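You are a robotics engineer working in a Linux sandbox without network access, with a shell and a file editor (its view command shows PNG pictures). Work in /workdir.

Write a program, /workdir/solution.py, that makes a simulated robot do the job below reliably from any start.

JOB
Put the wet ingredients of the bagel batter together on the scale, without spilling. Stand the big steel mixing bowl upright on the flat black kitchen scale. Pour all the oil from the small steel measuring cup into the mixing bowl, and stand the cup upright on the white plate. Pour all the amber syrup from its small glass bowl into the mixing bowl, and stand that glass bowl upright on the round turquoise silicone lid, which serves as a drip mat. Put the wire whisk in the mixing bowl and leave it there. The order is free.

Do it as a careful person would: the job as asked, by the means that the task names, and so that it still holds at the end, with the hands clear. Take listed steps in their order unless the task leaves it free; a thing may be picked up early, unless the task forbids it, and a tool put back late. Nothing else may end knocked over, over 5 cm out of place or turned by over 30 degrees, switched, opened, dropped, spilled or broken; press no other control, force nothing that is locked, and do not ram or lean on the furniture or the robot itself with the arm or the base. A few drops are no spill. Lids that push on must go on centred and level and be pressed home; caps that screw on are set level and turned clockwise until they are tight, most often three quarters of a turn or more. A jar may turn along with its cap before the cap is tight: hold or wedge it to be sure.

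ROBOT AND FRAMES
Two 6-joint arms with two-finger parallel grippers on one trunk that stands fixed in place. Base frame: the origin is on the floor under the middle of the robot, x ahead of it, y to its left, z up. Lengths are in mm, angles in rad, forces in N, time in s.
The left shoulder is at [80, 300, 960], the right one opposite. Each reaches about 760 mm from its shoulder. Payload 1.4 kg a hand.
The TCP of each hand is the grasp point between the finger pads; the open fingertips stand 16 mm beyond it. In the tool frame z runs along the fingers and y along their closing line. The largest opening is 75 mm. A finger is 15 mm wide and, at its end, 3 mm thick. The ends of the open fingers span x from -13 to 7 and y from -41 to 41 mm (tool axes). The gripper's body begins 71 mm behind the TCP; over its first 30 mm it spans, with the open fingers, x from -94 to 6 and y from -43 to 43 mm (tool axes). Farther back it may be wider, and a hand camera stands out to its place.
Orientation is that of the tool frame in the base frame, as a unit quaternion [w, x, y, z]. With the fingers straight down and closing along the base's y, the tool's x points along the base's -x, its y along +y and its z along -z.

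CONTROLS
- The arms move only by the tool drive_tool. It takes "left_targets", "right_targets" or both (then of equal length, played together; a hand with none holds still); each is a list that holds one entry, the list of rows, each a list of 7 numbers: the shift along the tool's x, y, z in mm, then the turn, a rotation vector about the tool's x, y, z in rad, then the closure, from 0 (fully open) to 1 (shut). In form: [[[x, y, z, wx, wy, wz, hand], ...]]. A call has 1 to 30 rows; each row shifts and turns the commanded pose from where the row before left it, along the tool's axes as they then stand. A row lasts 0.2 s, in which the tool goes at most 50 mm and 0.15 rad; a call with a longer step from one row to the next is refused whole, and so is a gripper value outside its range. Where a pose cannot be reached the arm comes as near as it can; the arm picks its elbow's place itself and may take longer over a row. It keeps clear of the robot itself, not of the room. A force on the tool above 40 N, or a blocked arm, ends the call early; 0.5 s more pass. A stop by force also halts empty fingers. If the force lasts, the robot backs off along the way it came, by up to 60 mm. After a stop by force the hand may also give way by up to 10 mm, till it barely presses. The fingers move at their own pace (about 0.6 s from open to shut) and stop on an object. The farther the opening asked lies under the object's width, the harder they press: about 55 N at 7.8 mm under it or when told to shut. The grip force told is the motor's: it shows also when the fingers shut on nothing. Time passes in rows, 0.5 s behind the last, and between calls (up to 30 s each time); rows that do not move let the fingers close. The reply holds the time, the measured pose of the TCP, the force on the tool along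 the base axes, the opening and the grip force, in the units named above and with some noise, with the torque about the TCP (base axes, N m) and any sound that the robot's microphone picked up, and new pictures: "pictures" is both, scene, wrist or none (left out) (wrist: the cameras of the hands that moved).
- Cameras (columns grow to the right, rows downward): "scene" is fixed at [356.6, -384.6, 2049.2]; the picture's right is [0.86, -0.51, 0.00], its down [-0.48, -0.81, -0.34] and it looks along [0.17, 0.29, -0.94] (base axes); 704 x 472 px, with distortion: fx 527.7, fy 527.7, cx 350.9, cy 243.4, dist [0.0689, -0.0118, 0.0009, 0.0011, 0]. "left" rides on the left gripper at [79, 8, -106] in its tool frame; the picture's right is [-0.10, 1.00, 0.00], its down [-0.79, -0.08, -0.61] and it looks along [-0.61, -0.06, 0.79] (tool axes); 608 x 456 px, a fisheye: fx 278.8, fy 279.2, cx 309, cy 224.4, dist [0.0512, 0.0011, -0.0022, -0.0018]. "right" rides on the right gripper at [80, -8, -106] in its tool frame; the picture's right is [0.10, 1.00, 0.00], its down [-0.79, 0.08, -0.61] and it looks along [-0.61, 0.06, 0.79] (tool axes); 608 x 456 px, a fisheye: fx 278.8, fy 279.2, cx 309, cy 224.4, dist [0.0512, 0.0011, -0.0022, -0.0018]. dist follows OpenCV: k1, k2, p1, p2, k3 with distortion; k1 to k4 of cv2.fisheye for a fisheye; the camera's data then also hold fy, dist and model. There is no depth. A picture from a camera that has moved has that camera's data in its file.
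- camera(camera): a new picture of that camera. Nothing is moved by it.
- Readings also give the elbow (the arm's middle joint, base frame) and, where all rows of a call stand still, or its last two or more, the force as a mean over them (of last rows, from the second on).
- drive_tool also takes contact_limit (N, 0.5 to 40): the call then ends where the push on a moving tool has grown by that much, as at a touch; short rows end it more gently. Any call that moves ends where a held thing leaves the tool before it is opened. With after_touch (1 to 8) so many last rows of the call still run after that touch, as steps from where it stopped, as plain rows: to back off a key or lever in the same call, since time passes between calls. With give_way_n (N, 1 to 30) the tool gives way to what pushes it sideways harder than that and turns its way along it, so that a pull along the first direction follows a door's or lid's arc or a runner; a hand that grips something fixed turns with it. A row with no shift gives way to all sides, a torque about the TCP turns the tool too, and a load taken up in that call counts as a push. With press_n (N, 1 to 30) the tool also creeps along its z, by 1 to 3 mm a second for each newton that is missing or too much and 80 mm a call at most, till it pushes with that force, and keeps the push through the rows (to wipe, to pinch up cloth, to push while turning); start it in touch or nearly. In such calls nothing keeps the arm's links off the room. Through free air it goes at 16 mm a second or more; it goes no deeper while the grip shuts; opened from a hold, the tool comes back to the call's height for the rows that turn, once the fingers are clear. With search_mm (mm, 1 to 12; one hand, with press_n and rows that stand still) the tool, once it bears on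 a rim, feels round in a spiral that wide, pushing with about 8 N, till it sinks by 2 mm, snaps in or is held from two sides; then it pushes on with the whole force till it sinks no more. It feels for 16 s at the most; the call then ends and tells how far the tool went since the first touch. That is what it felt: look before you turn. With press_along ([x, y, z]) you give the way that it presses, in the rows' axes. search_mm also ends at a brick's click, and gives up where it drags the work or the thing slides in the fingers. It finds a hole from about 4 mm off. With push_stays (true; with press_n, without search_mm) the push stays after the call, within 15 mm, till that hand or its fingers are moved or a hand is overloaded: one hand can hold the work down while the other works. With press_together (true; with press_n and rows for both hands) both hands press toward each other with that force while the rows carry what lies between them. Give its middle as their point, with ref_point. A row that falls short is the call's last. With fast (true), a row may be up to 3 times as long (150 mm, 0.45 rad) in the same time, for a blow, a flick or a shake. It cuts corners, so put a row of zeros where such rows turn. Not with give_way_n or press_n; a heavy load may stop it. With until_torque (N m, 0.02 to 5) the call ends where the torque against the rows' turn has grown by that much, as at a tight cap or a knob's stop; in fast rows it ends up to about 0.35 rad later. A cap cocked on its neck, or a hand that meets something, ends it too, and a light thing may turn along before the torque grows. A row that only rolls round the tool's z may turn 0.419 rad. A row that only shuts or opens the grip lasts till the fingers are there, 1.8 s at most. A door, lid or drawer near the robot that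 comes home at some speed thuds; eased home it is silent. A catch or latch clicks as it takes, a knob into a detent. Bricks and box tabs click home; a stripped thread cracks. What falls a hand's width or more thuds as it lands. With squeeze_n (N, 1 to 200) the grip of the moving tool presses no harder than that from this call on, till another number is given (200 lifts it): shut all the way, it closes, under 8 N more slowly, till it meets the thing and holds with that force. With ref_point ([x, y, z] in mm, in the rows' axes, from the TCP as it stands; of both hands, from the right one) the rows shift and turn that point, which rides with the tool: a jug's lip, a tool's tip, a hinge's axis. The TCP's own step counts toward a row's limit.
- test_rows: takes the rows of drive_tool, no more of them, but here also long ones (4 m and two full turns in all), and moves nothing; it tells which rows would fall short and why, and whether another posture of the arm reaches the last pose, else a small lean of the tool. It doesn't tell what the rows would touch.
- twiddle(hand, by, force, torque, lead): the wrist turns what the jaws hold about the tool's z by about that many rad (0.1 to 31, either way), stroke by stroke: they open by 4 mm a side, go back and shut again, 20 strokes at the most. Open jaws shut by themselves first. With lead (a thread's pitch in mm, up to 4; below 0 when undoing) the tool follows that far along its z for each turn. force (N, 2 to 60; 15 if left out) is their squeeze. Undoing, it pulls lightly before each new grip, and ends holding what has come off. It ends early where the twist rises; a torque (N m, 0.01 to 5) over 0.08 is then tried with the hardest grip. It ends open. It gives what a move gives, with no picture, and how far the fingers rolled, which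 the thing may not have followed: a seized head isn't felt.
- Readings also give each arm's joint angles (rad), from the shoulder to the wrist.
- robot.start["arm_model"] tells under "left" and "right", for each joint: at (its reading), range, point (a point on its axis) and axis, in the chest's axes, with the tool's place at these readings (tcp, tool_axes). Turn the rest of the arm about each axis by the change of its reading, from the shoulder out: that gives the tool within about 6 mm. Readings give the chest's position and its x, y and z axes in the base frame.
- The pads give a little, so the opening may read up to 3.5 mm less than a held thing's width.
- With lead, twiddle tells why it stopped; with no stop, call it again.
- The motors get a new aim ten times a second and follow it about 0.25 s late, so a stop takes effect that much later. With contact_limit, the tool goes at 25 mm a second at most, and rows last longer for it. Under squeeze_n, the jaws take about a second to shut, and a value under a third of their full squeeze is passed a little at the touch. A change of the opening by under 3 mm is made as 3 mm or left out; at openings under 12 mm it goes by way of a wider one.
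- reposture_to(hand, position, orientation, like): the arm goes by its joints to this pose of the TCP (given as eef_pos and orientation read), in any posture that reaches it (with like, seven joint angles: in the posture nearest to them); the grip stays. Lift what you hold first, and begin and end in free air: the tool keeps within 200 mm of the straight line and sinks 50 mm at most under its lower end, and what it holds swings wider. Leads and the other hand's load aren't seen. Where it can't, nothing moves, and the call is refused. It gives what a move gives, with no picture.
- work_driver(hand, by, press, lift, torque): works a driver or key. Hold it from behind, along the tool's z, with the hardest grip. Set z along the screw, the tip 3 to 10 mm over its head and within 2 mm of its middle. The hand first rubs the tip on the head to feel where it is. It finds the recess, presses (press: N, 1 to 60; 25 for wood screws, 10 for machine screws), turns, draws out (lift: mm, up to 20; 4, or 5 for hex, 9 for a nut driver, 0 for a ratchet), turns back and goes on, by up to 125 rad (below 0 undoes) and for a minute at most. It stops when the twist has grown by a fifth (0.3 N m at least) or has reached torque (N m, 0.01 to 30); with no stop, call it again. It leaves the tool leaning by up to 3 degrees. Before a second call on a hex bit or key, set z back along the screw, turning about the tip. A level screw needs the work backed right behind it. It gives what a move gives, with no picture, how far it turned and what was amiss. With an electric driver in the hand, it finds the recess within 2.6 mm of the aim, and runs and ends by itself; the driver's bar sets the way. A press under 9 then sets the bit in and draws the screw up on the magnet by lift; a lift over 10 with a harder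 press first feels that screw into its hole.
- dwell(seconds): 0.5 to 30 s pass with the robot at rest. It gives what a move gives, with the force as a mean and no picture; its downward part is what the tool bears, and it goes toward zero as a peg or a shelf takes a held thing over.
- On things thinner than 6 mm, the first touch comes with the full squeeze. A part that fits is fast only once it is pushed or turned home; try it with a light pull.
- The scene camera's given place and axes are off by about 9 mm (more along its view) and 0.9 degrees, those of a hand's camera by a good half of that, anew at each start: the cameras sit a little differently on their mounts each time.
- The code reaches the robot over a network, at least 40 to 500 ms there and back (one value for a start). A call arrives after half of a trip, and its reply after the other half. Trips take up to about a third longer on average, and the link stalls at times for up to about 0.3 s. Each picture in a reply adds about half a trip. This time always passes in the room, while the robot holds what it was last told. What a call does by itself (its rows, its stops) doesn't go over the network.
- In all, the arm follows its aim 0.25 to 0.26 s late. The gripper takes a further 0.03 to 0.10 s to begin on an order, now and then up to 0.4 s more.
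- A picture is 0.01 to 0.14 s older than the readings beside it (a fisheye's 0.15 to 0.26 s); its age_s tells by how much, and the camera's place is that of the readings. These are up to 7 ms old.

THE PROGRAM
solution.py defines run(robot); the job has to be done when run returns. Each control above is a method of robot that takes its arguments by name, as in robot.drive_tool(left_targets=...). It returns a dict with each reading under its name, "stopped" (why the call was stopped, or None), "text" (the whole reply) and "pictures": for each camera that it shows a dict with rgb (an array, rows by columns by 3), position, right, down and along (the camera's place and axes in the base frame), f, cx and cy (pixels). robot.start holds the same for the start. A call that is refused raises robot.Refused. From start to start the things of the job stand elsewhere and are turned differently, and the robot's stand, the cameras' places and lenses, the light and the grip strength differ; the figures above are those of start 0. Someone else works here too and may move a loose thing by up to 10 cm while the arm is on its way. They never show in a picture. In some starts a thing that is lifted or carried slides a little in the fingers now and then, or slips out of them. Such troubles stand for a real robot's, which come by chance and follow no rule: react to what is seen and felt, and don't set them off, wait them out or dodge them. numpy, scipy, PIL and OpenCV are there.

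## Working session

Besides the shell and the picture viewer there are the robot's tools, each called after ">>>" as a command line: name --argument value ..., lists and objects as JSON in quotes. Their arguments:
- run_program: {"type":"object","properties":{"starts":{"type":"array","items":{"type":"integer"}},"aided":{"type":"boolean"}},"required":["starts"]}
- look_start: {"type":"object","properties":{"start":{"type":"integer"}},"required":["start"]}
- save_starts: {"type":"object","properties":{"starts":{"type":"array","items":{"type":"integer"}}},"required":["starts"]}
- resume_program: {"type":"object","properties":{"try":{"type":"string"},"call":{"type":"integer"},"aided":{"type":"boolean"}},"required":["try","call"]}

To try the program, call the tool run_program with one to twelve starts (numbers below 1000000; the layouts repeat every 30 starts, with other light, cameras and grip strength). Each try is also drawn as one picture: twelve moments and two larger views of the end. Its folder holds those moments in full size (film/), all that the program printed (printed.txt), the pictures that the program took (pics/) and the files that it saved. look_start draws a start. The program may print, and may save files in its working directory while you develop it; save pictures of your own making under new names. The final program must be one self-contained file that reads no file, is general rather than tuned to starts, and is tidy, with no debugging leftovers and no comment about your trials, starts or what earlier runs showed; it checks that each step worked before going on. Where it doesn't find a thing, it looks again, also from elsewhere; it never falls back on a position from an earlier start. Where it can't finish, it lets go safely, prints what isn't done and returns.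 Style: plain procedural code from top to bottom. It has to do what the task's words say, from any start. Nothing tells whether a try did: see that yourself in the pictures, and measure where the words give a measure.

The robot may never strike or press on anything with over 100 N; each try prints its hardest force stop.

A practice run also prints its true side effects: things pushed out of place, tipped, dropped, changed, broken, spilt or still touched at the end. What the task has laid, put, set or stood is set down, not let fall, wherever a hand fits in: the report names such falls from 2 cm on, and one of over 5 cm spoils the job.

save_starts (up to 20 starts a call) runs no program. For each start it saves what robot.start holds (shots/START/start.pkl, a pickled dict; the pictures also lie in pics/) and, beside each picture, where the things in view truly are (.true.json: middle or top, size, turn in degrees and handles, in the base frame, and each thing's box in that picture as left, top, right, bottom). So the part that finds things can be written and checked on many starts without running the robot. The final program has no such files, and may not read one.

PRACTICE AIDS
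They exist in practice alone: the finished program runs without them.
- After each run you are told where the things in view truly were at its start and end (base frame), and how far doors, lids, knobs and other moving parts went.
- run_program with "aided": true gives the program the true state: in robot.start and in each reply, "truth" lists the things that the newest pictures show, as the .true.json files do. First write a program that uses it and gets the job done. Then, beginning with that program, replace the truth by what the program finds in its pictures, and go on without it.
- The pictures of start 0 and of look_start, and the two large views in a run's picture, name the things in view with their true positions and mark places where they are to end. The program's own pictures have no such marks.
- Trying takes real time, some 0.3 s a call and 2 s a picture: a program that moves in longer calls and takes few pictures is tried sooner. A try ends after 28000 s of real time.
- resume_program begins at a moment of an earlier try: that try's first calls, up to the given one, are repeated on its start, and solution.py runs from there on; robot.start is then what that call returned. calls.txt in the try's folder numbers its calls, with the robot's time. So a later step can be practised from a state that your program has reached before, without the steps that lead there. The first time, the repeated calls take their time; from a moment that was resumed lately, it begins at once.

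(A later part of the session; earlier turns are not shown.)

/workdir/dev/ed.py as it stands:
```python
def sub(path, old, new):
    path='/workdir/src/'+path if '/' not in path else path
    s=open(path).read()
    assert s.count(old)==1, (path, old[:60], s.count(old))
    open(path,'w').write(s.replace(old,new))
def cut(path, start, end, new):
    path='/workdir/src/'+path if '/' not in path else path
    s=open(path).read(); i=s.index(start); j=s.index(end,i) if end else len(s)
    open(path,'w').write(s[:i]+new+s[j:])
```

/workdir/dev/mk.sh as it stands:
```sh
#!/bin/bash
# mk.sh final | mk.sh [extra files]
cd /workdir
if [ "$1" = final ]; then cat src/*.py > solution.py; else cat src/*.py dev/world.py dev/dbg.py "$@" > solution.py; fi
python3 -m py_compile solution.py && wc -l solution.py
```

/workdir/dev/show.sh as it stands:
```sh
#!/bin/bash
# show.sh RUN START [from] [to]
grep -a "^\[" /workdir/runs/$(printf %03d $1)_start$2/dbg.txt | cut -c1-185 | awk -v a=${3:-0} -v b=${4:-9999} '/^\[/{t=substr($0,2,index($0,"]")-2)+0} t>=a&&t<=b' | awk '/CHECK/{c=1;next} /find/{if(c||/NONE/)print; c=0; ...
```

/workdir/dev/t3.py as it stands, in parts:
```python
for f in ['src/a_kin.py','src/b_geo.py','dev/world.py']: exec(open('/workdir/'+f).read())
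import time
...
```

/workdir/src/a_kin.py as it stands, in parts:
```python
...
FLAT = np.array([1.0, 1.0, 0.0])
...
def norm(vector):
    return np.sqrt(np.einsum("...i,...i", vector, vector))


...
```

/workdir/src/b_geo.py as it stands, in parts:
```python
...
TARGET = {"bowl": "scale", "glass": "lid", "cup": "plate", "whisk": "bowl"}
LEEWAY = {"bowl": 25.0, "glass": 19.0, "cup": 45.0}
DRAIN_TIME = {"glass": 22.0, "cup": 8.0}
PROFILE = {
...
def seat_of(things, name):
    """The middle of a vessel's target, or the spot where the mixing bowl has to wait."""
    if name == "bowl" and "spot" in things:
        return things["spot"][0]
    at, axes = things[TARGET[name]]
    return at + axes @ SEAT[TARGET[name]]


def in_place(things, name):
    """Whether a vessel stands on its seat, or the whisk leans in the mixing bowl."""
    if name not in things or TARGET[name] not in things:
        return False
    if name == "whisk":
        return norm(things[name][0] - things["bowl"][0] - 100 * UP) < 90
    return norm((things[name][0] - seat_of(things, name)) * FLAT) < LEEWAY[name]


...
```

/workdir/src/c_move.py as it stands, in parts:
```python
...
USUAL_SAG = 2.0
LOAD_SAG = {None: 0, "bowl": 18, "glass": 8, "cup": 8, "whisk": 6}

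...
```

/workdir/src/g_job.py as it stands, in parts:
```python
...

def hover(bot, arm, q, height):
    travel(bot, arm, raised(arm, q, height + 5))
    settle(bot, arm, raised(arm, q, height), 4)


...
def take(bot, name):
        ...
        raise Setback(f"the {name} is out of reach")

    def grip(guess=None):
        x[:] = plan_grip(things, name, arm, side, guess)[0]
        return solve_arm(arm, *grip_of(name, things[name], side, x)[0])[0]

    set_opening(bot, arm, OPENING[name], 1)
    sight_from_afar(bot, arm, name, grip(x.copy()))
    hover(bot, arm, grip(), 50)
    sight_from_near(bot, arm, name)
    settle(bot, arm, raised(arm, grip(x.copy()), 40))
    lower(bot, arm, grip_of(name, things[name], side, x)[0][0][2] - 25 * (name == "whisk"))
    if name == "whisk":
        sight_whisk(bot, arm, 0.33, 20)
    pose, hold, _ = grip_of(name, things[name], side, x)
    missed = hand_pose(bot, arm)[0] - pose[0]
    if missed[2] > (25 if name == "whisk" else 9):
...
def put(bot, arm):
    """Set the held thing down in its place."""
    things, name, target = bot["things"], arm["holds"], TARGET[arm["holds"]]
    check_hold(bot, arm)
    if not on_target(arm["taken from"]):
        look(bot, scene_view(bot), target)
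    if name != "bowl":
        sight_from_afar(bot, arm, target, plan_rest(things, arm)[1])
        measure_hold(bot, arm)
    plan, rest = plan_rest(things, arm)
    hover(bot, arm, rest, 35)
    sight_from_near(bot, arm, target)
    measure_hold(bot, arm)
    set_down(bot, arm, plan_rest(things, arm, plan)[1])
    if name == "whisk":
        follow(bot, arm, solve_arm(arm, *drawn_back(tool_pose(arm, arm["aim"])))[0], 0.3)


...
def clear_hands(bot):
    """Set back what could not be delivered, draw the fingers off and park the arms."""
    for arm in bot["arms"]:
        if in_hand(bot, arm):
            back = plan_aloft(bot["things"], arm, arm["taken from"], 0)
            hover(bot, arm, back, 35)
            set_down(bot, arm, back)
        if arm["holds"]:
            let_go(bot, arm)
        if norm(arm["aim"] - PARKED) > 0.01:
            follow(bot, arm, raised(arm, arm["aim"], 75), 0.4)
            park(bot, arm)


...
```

View /workdir/runs/034_start1/film.png

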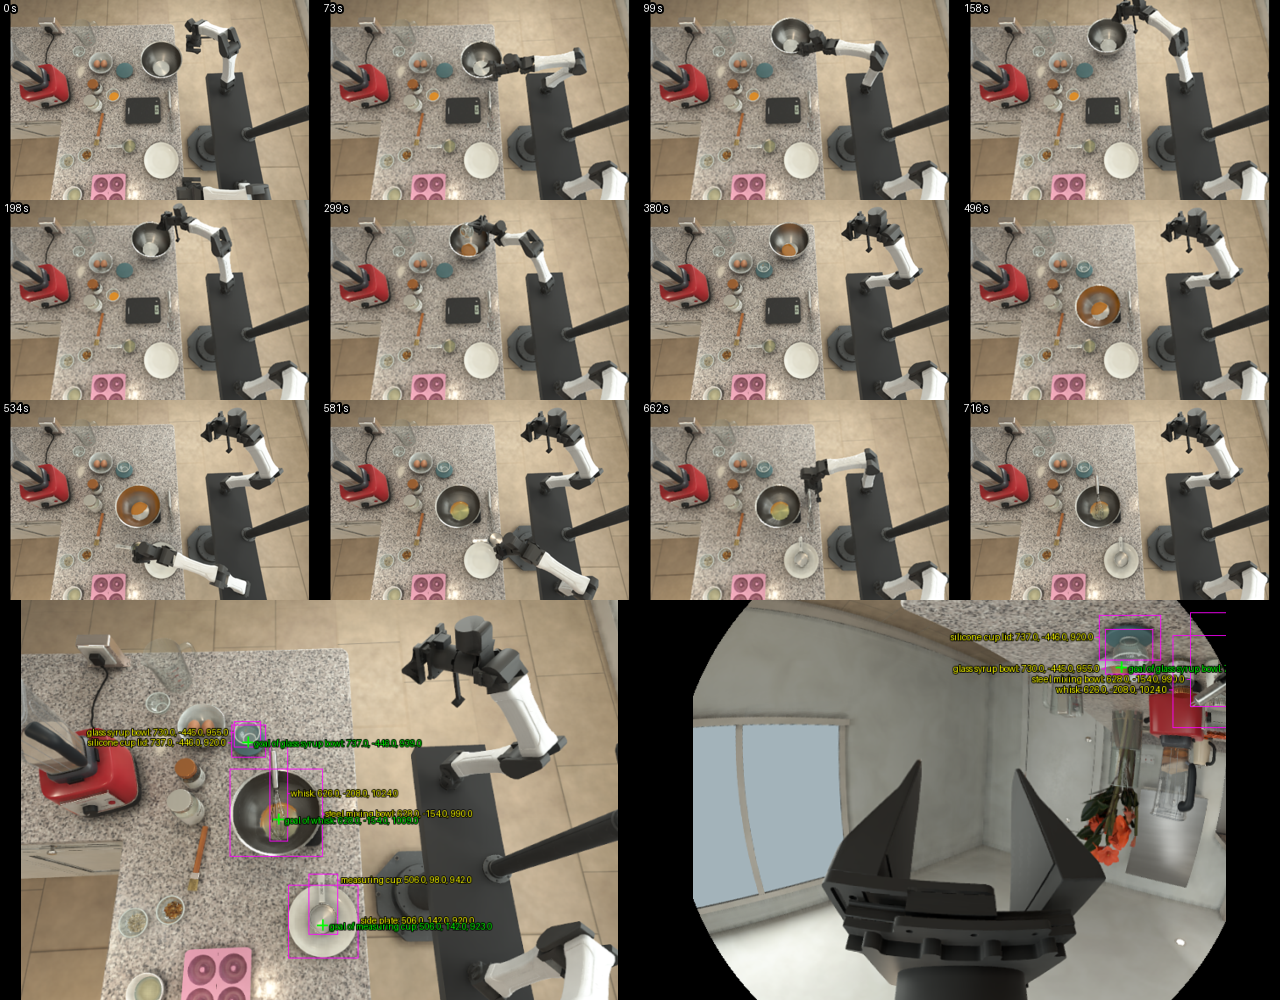

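```bash
cd /workdir; python3 - <<'EOF'
exec(open('dev/ed.py').read())
sub('c_move.py','LOAD_SAG = {None: 0, "bowl": 18,','LOAD_SAG = {None: 0, "bowl": 38,')
sub('b_geo.py','''    return norm((things[name][0] - seat_of(things, name)) * FLAT) < LEEWAY[name]''','''    return norm((things[name][0] - seat_of(things, name)) * FLAT) < LEEWAY["spot" if name == "bowl" and "spot" in things else name]''')
sub('b_geo.py','"cup": 45.0}\nDRAIN','"cup": 45.0, "spot": 50.0}\nDRAIN')
sub('g_job.py','''def hover(bot, arm, q, height):
''','''def hover(bot, arm, q):
    height = {None: 50, "bowl": 55}.get(arm["holds"], 35)
''')
sub('g_job.py','hover(bot, arm, grip(), 50)','hover(bot, arm, grip())')
sub('g_job.py','hover(bot, arm, rest, 35)','hover(bot, arm, rest)')
sub('g_job.py','hover(bot, arm, back, 35)','hover(bot, arm, back)')
EOF
dev/mk.sh
```

```text
1492 solution.py
```

>>> run_program --starts '[40,56,42,44,45,46,47,48]' --aided true

```text
start 40: the program ran to its end; ended at 689 s after 256 calls; force stops 0; side effects: none; picture: runs/035_start40/film.png
truly, at the start (base frame, mm): steel mixing bowl middle [510.0, -420.0, 972.0], turned -90.0 degrees; kitchen scale pan top [628.0, -160.0, 928.0], turned -90.0 degrees; measuring cup middle [732.0, 60.0, 936.0], turned 0.0 degrees; side plate middle [458.0, 202.0, 920.0], turned -83.0 degrees; glass syrup bowl middle [808.0, -283.0, 935.0], turned -8.0 degrees; silicone cup lid middle [713.0, -436.0, 920.0], turned 94.0 degrees; whisk middle [440.0, -150.0, 937.0], turned 90.0 degrees; baking unit top drawer middle [609.0, 150.0, 723.0], slid to 0.0 (shut 0.0, open 380.0); bowl cupboard drawer middle [609.0, -475.0, 734.0], slid to 0.0 (shut 0.0, open 380.0)
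truly, at the end (base frame, mm): steel mixing bowl middle [629.0, -159.0, 990.0], turned -69.0 degrees; kitchen scale pan top [628.0, -160.0, 928.0], turned -90.0 degrees; measuring cup middle [500.0, 179.0, 942.0], turned -13.0 degrees; side plate middle [458.0, 202.0, 920.0], turned -83.0 degrees; glass syrup bowl middle [706.0, -440.0, 955.0], turned -46.0 degrees; silicone cup lid middle [714.0, -436.0, 920.0], turned 94.0 degrees; whisk middle [623.0, -214.0, 1024.0], turned 87.0 degrees
truly, parts that move: baking unit top drawer slides from 0 (shut) to 380 (open) mm: 0 at the start, 0 to 0 on the way, 0 at the end; bowl cupboard drawer slides from 0 (shut) to 380 (open) mm: 0 at the start, 0 to 0 on the way, 0 at the end; kitchen scale tare button slides from 0 (shut) to 2 (open) mm: -0 at the start, -0 to -0 on the way, -0 at the end
[689] All four steps are done.

start 56: the program ran to its end; ended at 760 s after 266 calls; force stops 0; side effects: none; picture: runs/035_start56/film.png
truly, at the start (base frame, mm): steel mixing bowl middle [492.0, -509.0, 972.0], turned -174.0 degrees; kitchen scale pan top [628.0, -160.0, 928.0], turned -90.0 degrees; measuring cup middle [732.0, 60.0, 936.0], turned 0.0 degrees; side plate middle [504.0, 192.0, 920.0], turned -166.0 degrees; glass syrup bowl middle [786.0, -263.0, 935.0], turned 16.0 degrees; silicone cup lid middle [719.0, -502.0, 920.0], turned -96.0 degrees; whisk middle [440.0, -150.0, 937.0], turned 90.0 degrees; baking unit top drawer middle [609.0, 150.0, 723.0], slid to 0.0 (shut 0.0, open 380.0); bowl cupboard drawer middle [609.0, -475.0, 734.0], slid to 0.0 (shut 0.0, open 380.0)
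truly, at the end (base frame, mm): steel mixing bowl middle [631.0, -158.0, 990.0], turned -173.0 degrees; kitchen scale pan top [628.0, -160.0, 928.0], turned -90.0 degrees; measuring cup middle [558.0, 201.0, 942.0], turned 10.0 degrees; side plate middle [504.0, 192.0, 920.0], turned -166.0 degrees; glass syrup bowl middle [713.0, -503.0, 955.0], turned -22.0 degrees; silicone cup lid middle [721.0, -503.0, 920.0], turned -96.0 degrees; whisk middle [629.0, -213.0, 1024.0], turned 87.0 degrees
truly, parts that move: baking unit top drawer slides from 0 (shut) to 380 (open) mm: 0 at the start, 0 to 0 on the way, 0 at the end; bowl cupboard drawer slides from 0 (shut) to 380 (open) mm: 0 at the start, 0 to 0 on the way, 0 at the end; kitchen scale tare button slides from 0 (shut) to 2 (open) mm: -0 at the start, -0 to -0 on the way, -0 at the end
[604] Setback: the right arm did not get through
[660] Setback: the right arm did not get through
[759] All four steps are done.

start 42: the program ran to its end; ended at 617 s after 211 calls; force stops 0; side effects: none; picture: runs/035_start42/film.png
truly, at the start (base frame, mm): steel mixing bowl middle [510.0, -320.0, 972.0], turned -90.0 degrees; kitchen scale pan top [628.0, -60.0, 928.0], turned -90.0 degrees; measuring cup middle [732.0, 160.0, 936.0], turned 0.0 degrees; side plate middle [518.0, 266.0, 920.0], turned -172.0 degrees; glass syrup bowl middle [714.0, -223.0, 935.0], turned 123.0 degrees; silicone cup lid middle [720.0, -350.0, 920.0], turned -90.0 degrees; whisk middle [440.0, -50.0, 937.0], turned 90.0 degrees; baking unit top drawer middle [609.0, 250.0, 723.0], slid to 0.0 (shut 0.0, open 380.0)
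truly, at the end (base frame, mm): steel mixing bowl middle [618.0, -57.0, 990.0], turned -30.0 degrees; kitchen scale pan top [628.0, -60.0, 928.0], turned -90.0 degrees; measuring cup middle [555.0, 268.0, 942.0], turned 8.0 degrees; side plate middle [518.0, 266.0, 920.0], turned -172.0 degrees; glass syrup bowl middle [716.0, -353.0, 955.0], turned 95.0 degrees; silicone cup lid middle [721.0, -350.0, 920.0], turned -90.0 degrees; whisk middle [622.0, -112.0, 1023.0], turned 93.0 degrees
truly, parts that move: baking unit top drawer slides from 0 (shut) to 380 (open) mm: 0 at the start, 0 to 0 on the way, 0 at the end; kitchen scale tare button slides from 0 (shut) to 2 (open) mm: -0 at the start, -0 to -0 on the way, -0 at the end
[500] Setback: the right arm did not get through
[617] All four steps are done.

start 44: the program ran to its end; ended at 524 s after 185 calls; force stops 0; side effects: none; picture: runs/035_start44/film.png
truly, at the start (base frame, mm): steel mixing bowl middle [510.0, -320.0, 972.0], turned -90.0 degrees; kitchen scale pan top [628.0, -60.0, 928.0], turned -90.0 degrees; measuring cup middle [732.0, 160.0, 936.0], turned 0.0 degrees; side plate middle [477.0, 322.0, 920.0], turned 76.0 degrees; glass syrup bowl middle [723.0, -257.0, 935.0], turned -20.0 degrees; silicone cup lid middle [708.0, -388.0, 920.0], turned -1.0 degrees; whisk middle [440.0, -50.0, 937.0], turned 90.0 degrees; baking unit top drawer middle [609.0, 250.0, 723.0], slid to 0.0 (shut 0.0, open 380.0)
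truly, at the end (base frame, mm): steel mixing bowl middle [628.0, -60.0, 990.0], turned -119.0 degrees; kitchen scale pan top [628.0, -60.0, 928.0], turned -90.0 degrees; measuring cup middle [516.0, 320.0, 942.0], turned -3.0 degrees; side plate middle [477.0, 322.0, 920.0], turned 77.0 degrees; glass syrup bowl middle [694.0, -386.0, 955.0], turned -12.0 degrees; silicone cup lid middle [709.0, -388.0, 920.0], turned -1.0 degrees; whisk middle [621.0, -115.0, 1024.0], turned 90.0 degrees
truly, parts that move: baking unit top drawer slides from 0 (shut) to 380 (open) mm: 0 at the start, 0 to 0 on the way, 0 at the end; kitchen scale tare button slides from 0 (shut) to 2 (open) mm: -0 at the start, -0 to -0 on the way, -0 at the end
[524] All four steps are done.

start 45: the program ran to its end; ended at 645 s after 217 calls; force stops 0; side effects: none; picture: runs/035_start45/film.png
truly, at the start (base frame, mm): steel mixing bowl middle [488.0, -287.0, 972.0], turned -170.0 degrees; kitchen scale pan top [628.0, 40.0, 928.0], turned -90.0 degrees; measuring cup middle [732.0, 260.0, 936.0], turned 0.0 degrees; side plate middle [504.0, 365.0, 920.0], turned 9.0 degrees; glass syrup bowl middle [725.0, -119.0, 935.0], turned -37.0 degrees; silicone cup lid middle [720.0, -250.0, 920.0], turned -90.0 degrees; whisk middle [440.0, 50.0, 937.0], turned 90.0 degrees; kitchen scale tare button middle [524.0, -15.0, 929.0], slid to -0.0 (shut 0.0, open 2.0); kitchen scale middle [610.0, 40.0, 919.0], turned -90.0 degrees; baking unit top drawer middle [609.0, 350.0, 723.0], slid to 0.0 (shut 0.0, open 380.0)
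truly, at the end (base frame, mm): steel mixing bowl middle [634.0, 41.0, 990.0], turned -124.0 degrees; kitchen scale pan top [628.0, 40.0, 928.0], turned -90.0 degrees; measuring cup middle [532.0, 359.0, 942.0], turned -12.0 degrees; side plate middle [504.0, 365.0, 920.0], turned 9.0 degrees; glass syrup bowl middle [718.0, -252.0, 955.0], turned -44.0 degrees; silicone cup lid middle [720.0, -250.0, 920.0], turned -90.0 degrees; whisk middle [581.0, 58.0, 1025.0], turned -26.0 degrees
truly, parts that move: kitchen scale tare button slides from 0 (shut) to 2 (open) mm: -0 at the start, -0 to 1.6 on the way, -0 at the end; baking unit top drawer slides from 0 (shut) to 380 (open) mm: 0 at the start, 0 to 0 on the way, 0 at the end
[106] Setback: the right arm did not get through
[645] All four steps are done.

start 46: the program ran to its end; ended at 929 s after 284 calls; force stops 0; side effects: none; picture: runs/035_start46/film.png
truly, at the start (base frame, mm): steel mixing bowl middle [510.0, -170.0, 972.0], turned -90.0 degrees; kitchen scale pan top [628.0, 90.0, 928.0], turned -90.0 degrees; measuring cup middle [732.0, 310.0, 936.0], turned 0.0 degrees; side plate middle [492.0, 416.0, 920.0], turned 59.0 degrees; glass syrup bowl middle [700.0, -90.0, 935.0], turned -90.0 degrees; silicone cup lid middle [725.0, -270.0, 920.0], turned -179.0 degrees; whisk middle [440.0, 100.0, 937.0], turned 90.0 degrees; kitchen scale tare button middle [524.0, 35.0, 929.0], slid to -0.0 (shut 0.0, open 2.0); baking unit top drawer middle [609.0, 400.0, 723.0], slid to 0.0 (shut 0.0, open 380.0); kitchen scale middle [610.0, 90.0, 919.0], turned -90.0 degrees; bowl cupboard drawer middle [609.0, -225.0, 734.0], slid to 0.0 (shut 0.0, open 380.0)
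truly, at the end (base frame, mm): steel mixing bowl middle [638.0, 85.0, 990.0], turned -126.0 degrees; kitchen scale pan top [628.0, 90.0, 928.0], turned -90.0 degrees; measuring cup middle [530.0, 427.0, 942.0], turned 19.0 degrees; side plate middle [492.0, 416.0, 920.0], turned 59.0 degrees; glass syrup bowl middle [718.0, -273.0, 955.0], turned -76.0 degrees; silicone cup lid middle [726.0, -270.0, 920.0], turned -179.0 degrees; whisk middle [440.0, 100.0, 937.0], turned 90.0 degrees
truly, parts that move: kitchen scale tare button slides from 0 (shut) to 2 (open) mm: -0 at the start, -0 to -0 on the way, -0 at the end; baking unit top drawer slides from 0 (shut) to 380 (open) mm: 0 at the start, 0 to 0 on the way, 0 at the end; bowl cupboard drawer slides from 0 (shut) to 380 (open) mm: 0 at the start, 0 to 0 on the way, 0 at the end
[332] Setback: the right arm did not get through
[576] Setback: the left arm did not get through
[753] Setback: the whisk does not show where it was
[786] Setback: the whisk does not show where it was
[818] Setback: the whisk does not show where it was
[852] Setback: the whisk does not show where it was
[885] Setback: the whisk does not show where it was
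[920] Setback: the whisk does not show where it was
[929] Not done: put the whisk in the mixing bowl

start 47: the program ran to its end; ended at 566 s after 183 calls; force stops 0; side effects: none; picture: runs/035_start47/film.png
truly, at the start (base frame, mm): steel mixing bowl middle [479.0, -290.0, 972.0], turned -93.0 degrees; kitchen scale pan top [628.0, 40.0, 928.0], turned -90.0 degrees; measuring cup middle [732.0, 260.0, 936.0], turned 0.0 degrees; side plate middle [476.0, 347.0, 920.0], turned 7.0 degrees; glass syrup bowl middle [751.0, -107.0, 935.0], turned 8.0 degrees; silicone cup lid middle [710.0, -268.0, 920.0], turned -52.0 degrees; whisk middle [416.0, 31.0, 937.0], turned -88.0 degrees; kitchen scale tare button middle [524.0, -15.0, 929.0], slid to -0.0 (shut 0.0, open 2.0); kitchen scale middle [610.0, 40.0, 919.0], turned -90.0 degrees; baking unit top drawer middle [609.0, 350.0, 723.0], slid to 0.0 (shut 0.0, open 380.0)
truly, at the end (base frame, mm): steel mixing bowl middle [647.0, 37.0, 990.0], turned -96.0 degrees; kitchen scale pan top [628.0, 40.0, 928.0], turned -90.0 degrees; measuring cup middle [506.0, 344.0, 942.0], turned -9.0 degrees; side plate middle [476.0, 347.0, 920.0], turned 7.0 degrees; glass syrup bowl middle [707.0, -267.0, 955.0], turned 8.0 degrees; silicone cup lid middle [712.0, -268.0, 920.0], turned -52.0 degrees; whisk middle [600.0, 8.0, 1024.0], turned 34.0 degrees
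truly, parts that move: kitchen scale tare button slides from 0 (shut) to 2 (open) mm: -0 at the start, -0 to -0 on the way, -0 at the end; baking unit top drawer slides from 0 (shut) to 380 (open) mm: 0 at the start, 0 to 0 on the way, 0 at the end; bowl cupboard drawer slides from 0 (shut) to 380 (open) mm: 0 at the start, 0 to 0 on the way, 0 at the end
[566] All four steps are done.

start 48: the program ran to its end; ended at 574 s after 180 calls; force stops 0; side effects: none; picture: runs/035_start48/film.png
truly, at the start (base frame, mm): steel mixing bowl middle [510.0, -270.0, 972.0], turned -90.0 degrees; kitchen scale pan top [628.0, -10.0, 928.0], turned -90.0 degrees; measuring cup middle [732.0, 210.0, 936.0], turned 0.0 degrees; side plate middle [483.0, 293.0, 920.0], turned -30.0 degrees; glass syrup bowl middle [732.0, -169.0, 935.0], turned -84.0 degrees; silicone cup lid middle [720.0, -300.0, 920.0], turned -90.0 degrees; whisk middle [440.0, 0.0, 937.0], turned 90.0 degrees; baking unit top drawer middle [609.0, 300.0, 723.0], slid to 0.0 (shut 0.0, open 380.0); kitchen scale tare button middle [524.0, -65.0, 929.0], slid to -0.0 (shut 0.0, open 2.0)
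truly, at the end (base frame, mm): steel mixing bowl middle [629.0, -1.0, 990.0], turned -91.0 degrees; measuring cup middle [506.0, 263.0, 942.0], turned -47.0 degrees; side plate middle [483.0, 293.0, 920.0], turned -30.0 degrees; glass syrup bowl middle [712.0, -303.0, 955.0], turned -75.0 degrees; silicone cup lid middle [720.0, -300.0, 920.0], turned -90.0 degrees; whisk middle [617.0, -57.0, 1025.0], turned 90.0 degrees
truly, parts that move: baking unit top drawer slides from 0 (shut) to 380 (open) mm: 0 at the start, 0 to 0 on the way, 0 at the end; kitchen scale tare button slides from 0 (shut) to 2 (open) mm: -0 at the start, -0 to -0 on the way, -0 at the end
[574] All four steps are done.
```

```bash
cd /workdir; for s in 56 42 45 46; do echo == $s; grep -a -B7 -A14 "ANCHOR" runs/035_start$s/dbg.txt | grep -av "find radi\|CHECK" | cut -c1-260 | grep -a "^\[\|stop\|short\|could\|block" ; done
```

```text
== 56
[579.6]   handle 0.70 shift [11. -6.] err [ 1. -4.]
[585.6]   settle 1 calls, off [ 0.6 -0.4 -0.8] 0.1 deg
[586.6]   handle 0.64 shift [-1.  0.] err [ 0. -4.]
[589.1]   settle 1 calls, off [0.6 1.3 0.6] 0.5 deg
[595.9]   lower 4 calls, left 18.8 lag 31.2
[596.9]   handle 0.53 shift [4. 2.] err [ 4. -2.]
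[599.6] STOPPED drive_tool stopped in row 11 (right hand): the held thing left the tool; the commanded pose is now the measured one
[603.1]   ANCHOR aim [-1. 17. 81. 78. 87. 92.] read [-1. 17. 82. 77. 87. 92.] time: 603.1
[635.5]   handle 0.69 shift [ 3. -5.] err [ 1. -3.]
[641.1]   settle 1 calls, off [ 0.5 -1.  -0.1] 0.2 deg
[642.0]   handle 0.66 shift [-1.  2.] err [-0. -2.]
[645.6]   settle 2 calls, off [0.4 0.7 1.2] 0.3 deg
[652.5]   lower 4 calls, left 19.5 lag 30.8
[653.4]   handle 0.52 shift [ 3. -0.] err [ 3. -2.]
[655.8] STOPPED drive_tool stopped in row 9 (right hand): the held thing left the tool; the commanded pose is now the measured one
[658.7]   ANCHOR aim [-2. 15. 83. 80. 89. 95.] read [-2. 17. 86. 76. 89. 93.] time: 658.7
== 42
[477.0]   handle 0.68 shift [-3.  3.] err [1. 2.]
[482.2]   settle 1 calls, off [-1.  -0.4 -1.6] 0.5 deg
[483.1]   handle 0.61 shift [ 5. -1.] err [6. 1.]
[486.6]   settle 2 calls, off [-0.2 -0.6 -0.6] 0.5 deg
[492.7]   lower 4 calls, left 18.0 lag 26.1
[493.6]   handle 0.50 shift [-3.  0.] err [4. 1.]
[495.9] STOPPED drive_tool stopped in row 12 (right hand): the held thing left the tool; the commanded pose is now the measured one
[498.9]   ANCHOR aim [ 16.  20.  77.  81.  89. 109.] read [ 16.  21.  77.  81.  89. 109.] time: 498.9
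== 45
[ 80.6]   settle 2 calls, off [ 1.  -0.9 -1. ] 0.6 deg
[ 85.5]   lower 4 calls, left 0.9 lag 2.1
[ 91.4]   hold bowl 0.22 w 2.0 d 24 change [0. 0. 0.] [0. 0. 0.] err before [  7. -43.  84.] after [  7. -43.  84.] tilt 5->5 {'yaw': -170.0, 'tilt': 34, 'foot_top_z': [861.0, 1123.0]}
[ 91.4] PUT right call 29
[103.6] STOPPED drive_tool stopped in row 3 (right hand): the held thing left the tool; the commanded pose is now the measured one
[105.1]   ANCHOR aim [ 42.  37.  55.  28.  83. -29.] read [ 42.  36.  54.  25.  83. -29.] time: 105.1
== 46
[311.6]   settle 4 calls, off [ 0.2 -1.3  0.9] 0.5 deg
[317.3]   lower 4 calls, left -3.4 lag 3.1
[323.2]   hold glass 0.46 w 5.9 d 18 change [-4.  0.  2.] [-1. -5.  0.] err before [5. 1. 3.] after [10.  1.  4.] tilt 2->3 {'yaw': -88.0, 'tilt': 1, 'foot_top_z': [960.0, 1012.0]}
[323.2] POUR right call 108
[323.2]   pour plan off 35
[323.2] STOPPED drive_tool stopped in row 7 (right hand): the held thing left the tool; the commanded pose is now the measured one
[330.7]   ANCHOR aim [ 32.  43.  32.  42. 110.   2.] read [17. 41. 40. 38. 99.  8.] time: 330.7
[554.7]   settle 4 calls, off [-1.  -0.  -1.7] 0.6 deg
[560.9]   lower 5 calls, left 0.7 lag 11.0
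[566.8]   hold cup 0.53 w 5.3 d 7 change [2. 2. 6.] [-1.  3.  1.] err before [5. 2. 0.] after [ 7.  6. -5.] tilt 2->6 {'yaw': -15.0, 'tilt': 6, 'foot_top_z': [958.0, 1018.0]}
[566.8] POUR left call 184
[566.8]   pour plan off 15
[566.8] STOPPED drive_tool stopped in row 7 (left hand): the held thing left the tool; the commanded pose is now the measured one
[575.3]   ANCHOR aim [ 19.  34.  41.  45. 111.  -2.] read [  4.  40.  36.  53. 111.  12.] time: 575.3
```

```bash
cd /workdir; dev/show.sh 35 46 280 460 | cut -c1-200; echo ...; dev/show.sh 35 46 545 760 | cut -c1-200; echo; echo == 45; dev/show.sh 35 45 20 240 | cut -c1-200
```

```text
[293.1]   find radi glass match 0.70 edge 0.67 at [ 701. -102.  910.] err [  1. -12.   0.] moved [ 0. -0.  0.]
[294.5]   sight glass 0.64 shift [-1. 15.  0.] skew [-1.3 -0.   1.4] sag -2.5 err [0. 3. 0.]
[302.5]   settle 1 calls, off [0.4 0.3 0.6] 0.1 deg
[302.5]   find radi glass match 0.94 edge 0.68 at [700. -88. 910.] err [0. 2. 0.] moved [ 0. -0.  0.]
[303.9]   sight glass 0.57 shift [ 2. -5.  0.] skew [-1.5 -0.5  1.5] sag -1.5 err [ 3. -3.  0.]
[311.6]   settle 4 calls, off [ 0.2 -1.3  0.9] 0.5 deg
[317.3]   lower 4 calls, left -3.4 lag 3.1
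[323.2]   hold glass 0.46 w 5.9 d 18 change [-4.  0.  2.] [-1. -5.  0.] eb [5. 1. 3.] after [10.  1.  4.] tilt 2->3 {'yaw': -88.0, 'tilt': 1, : [960.0, 1012.0]}
[323.2] POUR right call 108
[323.2]   pour plan off 35
[323.2] STOPPED drive_tool stopped in row 7 (right hand): the held thing left the tool; the commanded pose is now the measured one
[330.7]   ANCHOR aim [ 32.  43.  32.  42. 110.   2.] read [17. 41. 40. 38. 99.  8.] time: 330.7
[331.6] PRINT Setback: the right arm did not get through
[331.6] LET_GO right call 111
[331.6]   width 0.0
[341.4]   ** TRUE MOVE glass [  4. -35. -51.] to [ 671. -138.  910.] {'yaw': -96.0, 'tilt': 0, : [910.0, 960.0]}
[341.4] GRIP glass 7.2 right 1 [78. 35.  3. -5.]
[341.4] GRIP glass 9.1 right 1 [104.  35.   3.  -5.]
[341.4] TAKE glass call 117
[341.4] GRIP glass 7.2 right 1 [78. 35.  3. -5.]
[382.6]   find radi glass match 0.77 edge 0.64 at [ 674. -140.  910.] err [ 3. -2.  0.] moved [0. 0. 0.]
[384.0]   sight glass 0.65 shift [-1.  6.  0.] skew [-1.7 -0.1  1.6] sag -2.3 err [1. 4. 0.]
[392.4]   settle 1 calls, off [ 0.3 -0.8  0.3] 0.6 deg
[392.4]   find radi glass match 0.69 edge 0.70 at [ 673. -133.  910.] err [2. 5. 0.] moved [1. 1. 0.]
[393.9]   sight glass 0.54 shift [-1. -1.  0.] skew [-2.1 -0.   2.3] sag -1.4 err [0. 3. 0.]
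[399.7]   settle 2 calls, off [-0.4 -0.2 -0.7] 0.5 deg
[404.9]   lower 4 calls, left 0.5 lag 8.1
[410.6]   hold glass 0.51 w 6.6 d 17 change [-6.  1.  1.] [-0. -4. -1.] eb [ 6. -2. -1.] after [10. -3.  3.] tilt 2->4 {'yaw': -83.0, 'tilt': 4, : [962.0, 1018.0]}
[410.6] POUR right call 134
[410.6]   pour plan off 28
[423.2]   settle 1 calls, off [ 0.4 -1.7  1. ] 0.2 deg
[423.2]   find radi bowl match 0.69 edge 0.58 at [639.  94. 928.] err [1. 9. 0.] moved [2. 4. 0.]
...
[545.5]   settle 1 calls, off [ 0.3  0.5 -1.5] 0.3 deg
[545.5]   find radi cup match 0.83 edge 0.39 at [691. 304. 910.] err [ 2. -6.  0.] moved [-0.  1.  0.]
[546.8]   sight cup 0.44 shift [-1.  6.  0.] skew [ 0.6 -3.   0.3] sag -8.0 err [ 2. -1.  0.]
[554.7]   settle 4 calls, off [-1.  -0.  -1.7] 0.6 deg
[560.9]   lower 5 calls, left 0.7 lag 11.0
[566.8]   hold cup 0.53 w 5.3 d 7 change [2. 2. 6.] [-1.  3.  1.] eb [5. 2. 0.] after [ 7.  6. -5.] tilt 2->6 {'yaw': -15.0, 'tilt': 6, : [958.0, 1018.0]}
[566.8] POUR left call 184
[566.8]   pour plan off 15
[566.8] STOPPED drive_tool stopped in row 7 (left hand): the held thing left the tool; the commanded pose is now the measured one
[575.3]   ANCHOR aim [ 19.  34.  41.  45. 111.  -2.] read [  4.  40.  36.  53. 111.  12.] time: 575.3
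[576.2] PRINT Setback: the left arm did not get through
[576.2] LET_GO left call 187
[576.2]   width 0.0
[585.2]   ** TRUE MOVE cup [-21.  11. -53.] to [645. 321. 910.] {'yaw': -8.0, 'tilt': 0, : [910.0, 962.0]}
[585.2] TAKE cup call 192
[585.2] GRIP cup 9.9 left -1 [-51.  38.   1.   4.]
[608.6]   find radi cup match 1.00 edge 0.45 at [646. 319. 910.] err [ 1. -2.  0.] moved [ 0. -1.  0.]
[610.0]   sight cup 0.50 shift [-1. -3.  0.] skew [ 0.8 -3.3  0.3] sag -3.8 err [-0. -4.  0.]
[618.1]   settle 1 calls, off [-1.   0.   0.2] 0.3 deg
[618.1]   find radi cup match 0.85 edge 0.41 at [645. 318. 910.] err [-0. -3.  0.] moved [-0.  1.  0.]
[619.6]   sight cup 0.47 shift [1. 3. 0.] skew [ 0.8 -2.9  0.3] sag -8.6 err [ 1. -1.  0.]
[627.2]   settle 3 calls, off [-0.  -0.7 -1.4] 0.3 deg
[632.2]   lower 4 calls, left -0.9 lag 2.8
[637.9]   hold cup 0.53 w 5.3 d 13 change [-3.  0.  4.] [ 0.  0. -1.] eb [6. 3. 2.] after [9. 7. 1.] tilt 2->1 {'yaw': -21.0, 'tilt': 1, : [965.0, 1020.0]}
[637.9] POUR left call 210
[637.9]   pour plan off 15
[651.1]   settle 1 calls, off [-0.3  1.7  2.2] 0.1 deg
[651.1]   find radi bowl match 0.61 edge 0.62 at [639.  77. 928.] err [ 1. -8.  0.] moved [-2. -6.  0.]
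[683.6] PUT left call 220
[690.1]   find radi plate match 0.88 edge 0.69 at [484. 415. 910.] err [-8. -1.  0.] moved [0. 0. 0.]
[691.6]   sight plate 0.62 shift [13.  0.  0.] skew [ 0.2 -3.5  1. ] sag -5.8 err [ 5. -1.  0.]
[693.9]   hold cup 0.53 w 5.0 d 12 change [-1.  2.  6.] [-2.  0.  2.] eb [ 6. -4. -6.] after [  9.  -1. -10.] tilt 14->13 {'yaw': -26.0, 'tilt': 11, : [1000.0, 1078.
[703.2]   settle 1 calls, off [-1.5  0.3  2.6] 0.3 deg
[703.2]   find radi plate match 0.72 edge 0.75 at [497. 415. 910.] err [ 5. -1.  0.] moved [0. 0. 0.]
[704.7]   sight plate 0.49 shift [-1.  2.  0.] skew [ 1.6 -3.1 -1. ] sag -7.4 err [4. 1. 0.]
[707.4]   hold cup 0.44 w 5.0 d 6 change [ 7. -5. -1.] [ 1.  2. -2.] eb [ 10.  10. -11.] after [ 14.   4. -15.] tilt 7->9 {'yaw': 21.0, 'tilt': 10, : [958.0, 1039.0]
[713.5]   settle 2 calls, off [ 1.  -0.7 -0.9] 0.4 deg
[718.1]   lower 4 calls, left -0.2 lag -1.1
[719.7] LET_GO left call 237
[719.7]   width 5.0
[728.1]   ** TRUE MOVE cup [ -2.   9. -57.] to [489. 413. 916.] {'yaw': 19.0, 'tilt': 0, : [916.0, 968.0]}
[728.1] TAKE whisk call 242
[728.1] GRIP whisk 21.3 left -1 [18. -4. 30. 16.]
[752.9]   handle 0.45 shift [-17.  14.] err [-28.   5.]
[752.9] PRINT Setback: the whisk does not show where it was

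== 45
[ 61.6]   find radi bowl match 0.80 edge 0.66 at [ 509. -306.  910.] err [ 21. -19.   0.] moved [0. 0. 0.]
[ 62.9]   sight bowl 0.56 shift [-21.  29.   0.] skew [ 1.1 -0.7  1.7] sag 6.4 err [-0. 10.  0.]
[ 77.1]   settle 1 calls, off [ 0.1 -1.6  1. ] 0.5 deg
[ 77.1]   find radi bowl match 0.80 edge 0.67 at [ 492. -278.  910.] err [4. 9. 0.] moved [ 5. -1.  0.]
[ 80.6]   settle 2 calls, off [ 1.  -0.9 -1. ] 0.6 deg
[ 85.5]   lower 4 calls, left 0.9 lag 2.1
[ 91.4]   hold bowl 0.22 w 2.0 d 24 change [0. 0. 0.] [0. 0. 0.] eb [  7. -43.  84.] after [  7. -43.  84.] tilt 5->5 {'yaw': -170.0, 'tilt': 34, : [861.0, 1123.0]}
[ 91.4] PUT right call 29
[103.6] STOPPED drive_tool stopped in row 3 (right hand): the held thing left the tool; the commanded pose is now the measured one
[105.1]   ANCHOR aim [ 42.  37.  55.  28.  83. -29.] read [ 42.  36.  54.  25.  83. -29.] time: 105.1
[105.9] PRINT Setback: the right arm did not get through
[105.9] LET_GO right call 34
[105.9]   width 0.0
[116.2]   ** TRUE MOVE bowl [ 86. 253.  -1.] to [562.   6. 928.] {'yaw': -137.0, 'tilt': 1, : [926.0, 1056.0]}
[116.2]   find radi whisk match 0.51 NONE
[116.2] LOOK_FROM_HANDS whisk call 39
[144.1] GRIP glass 9.8 right 1 [78. 35. 12. -2.]
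[144.1] GRIP glass 10.3 right 1 [78. 35. 11.  0.]
[144.1] TAKE bowl call 46
[144.1] GRIP bowl 5.8 left -1 [-95.  33.   0.  -0.]
[180.8]   find radi bowl match 0.76 edge 0.69 at [567.  21. 928.] err [ 5. 15. -0.] moved [ 0. -0.  0.]
[182.1]   sight bowl 0.56 shift [-6. -9.  0.] skew [-0.7 -3.6  2.1] sag 11.7 err [-1.  7. -0.]
[195.7]   settle 1 calls, off [ 0.5 -0.6 -0.7] 0.2 deg
[195.7]   find radi bowl match 0.75 edge 0.67 at [562.   8. 928.] err [-0.  2. -0.] moved [ 0. -5.  0.]
[199.2]   settle 2 calls, off [ 0.9  0.9 -0.3] 0.1 deg
[204.1]   lower 4 calls, left -2.5 lag 3.1
[209.8]   hold bowl 0.61 w 12.5 d 18 change [ -9. -19.  12.] [ 5. -2. -6.] eb [ -8.  18. -20.] after [  3.  -3. -12.] tilt 3->6 {'yaw': -133.0, 'tilt': 8, : [994.0, 
[209.8] PUT left call 63
[219.5]   settle 2 calls, off [ 0.5 -1.6 -1.4] 0.7 deg
[220.3]   hold bowl 0.63 w 12.5 d 23 change [-12. -17.  -7.] [ 4. -3. -4.] eb [10.  4. -9.] after [ 9. -8.  8.] tilt 6->12 {'yaw': -125.0, 'tilt': 5, : [982.0, 1133.
[228.5]   settle 2 calls, off [ 1.5  0.8 -2.1] 0.3 deg
[233.0]   lower 4 calls, left 6.5 lag -12.5
[235.1] LET_GO left call 75
[235.1]   width 7.2
```

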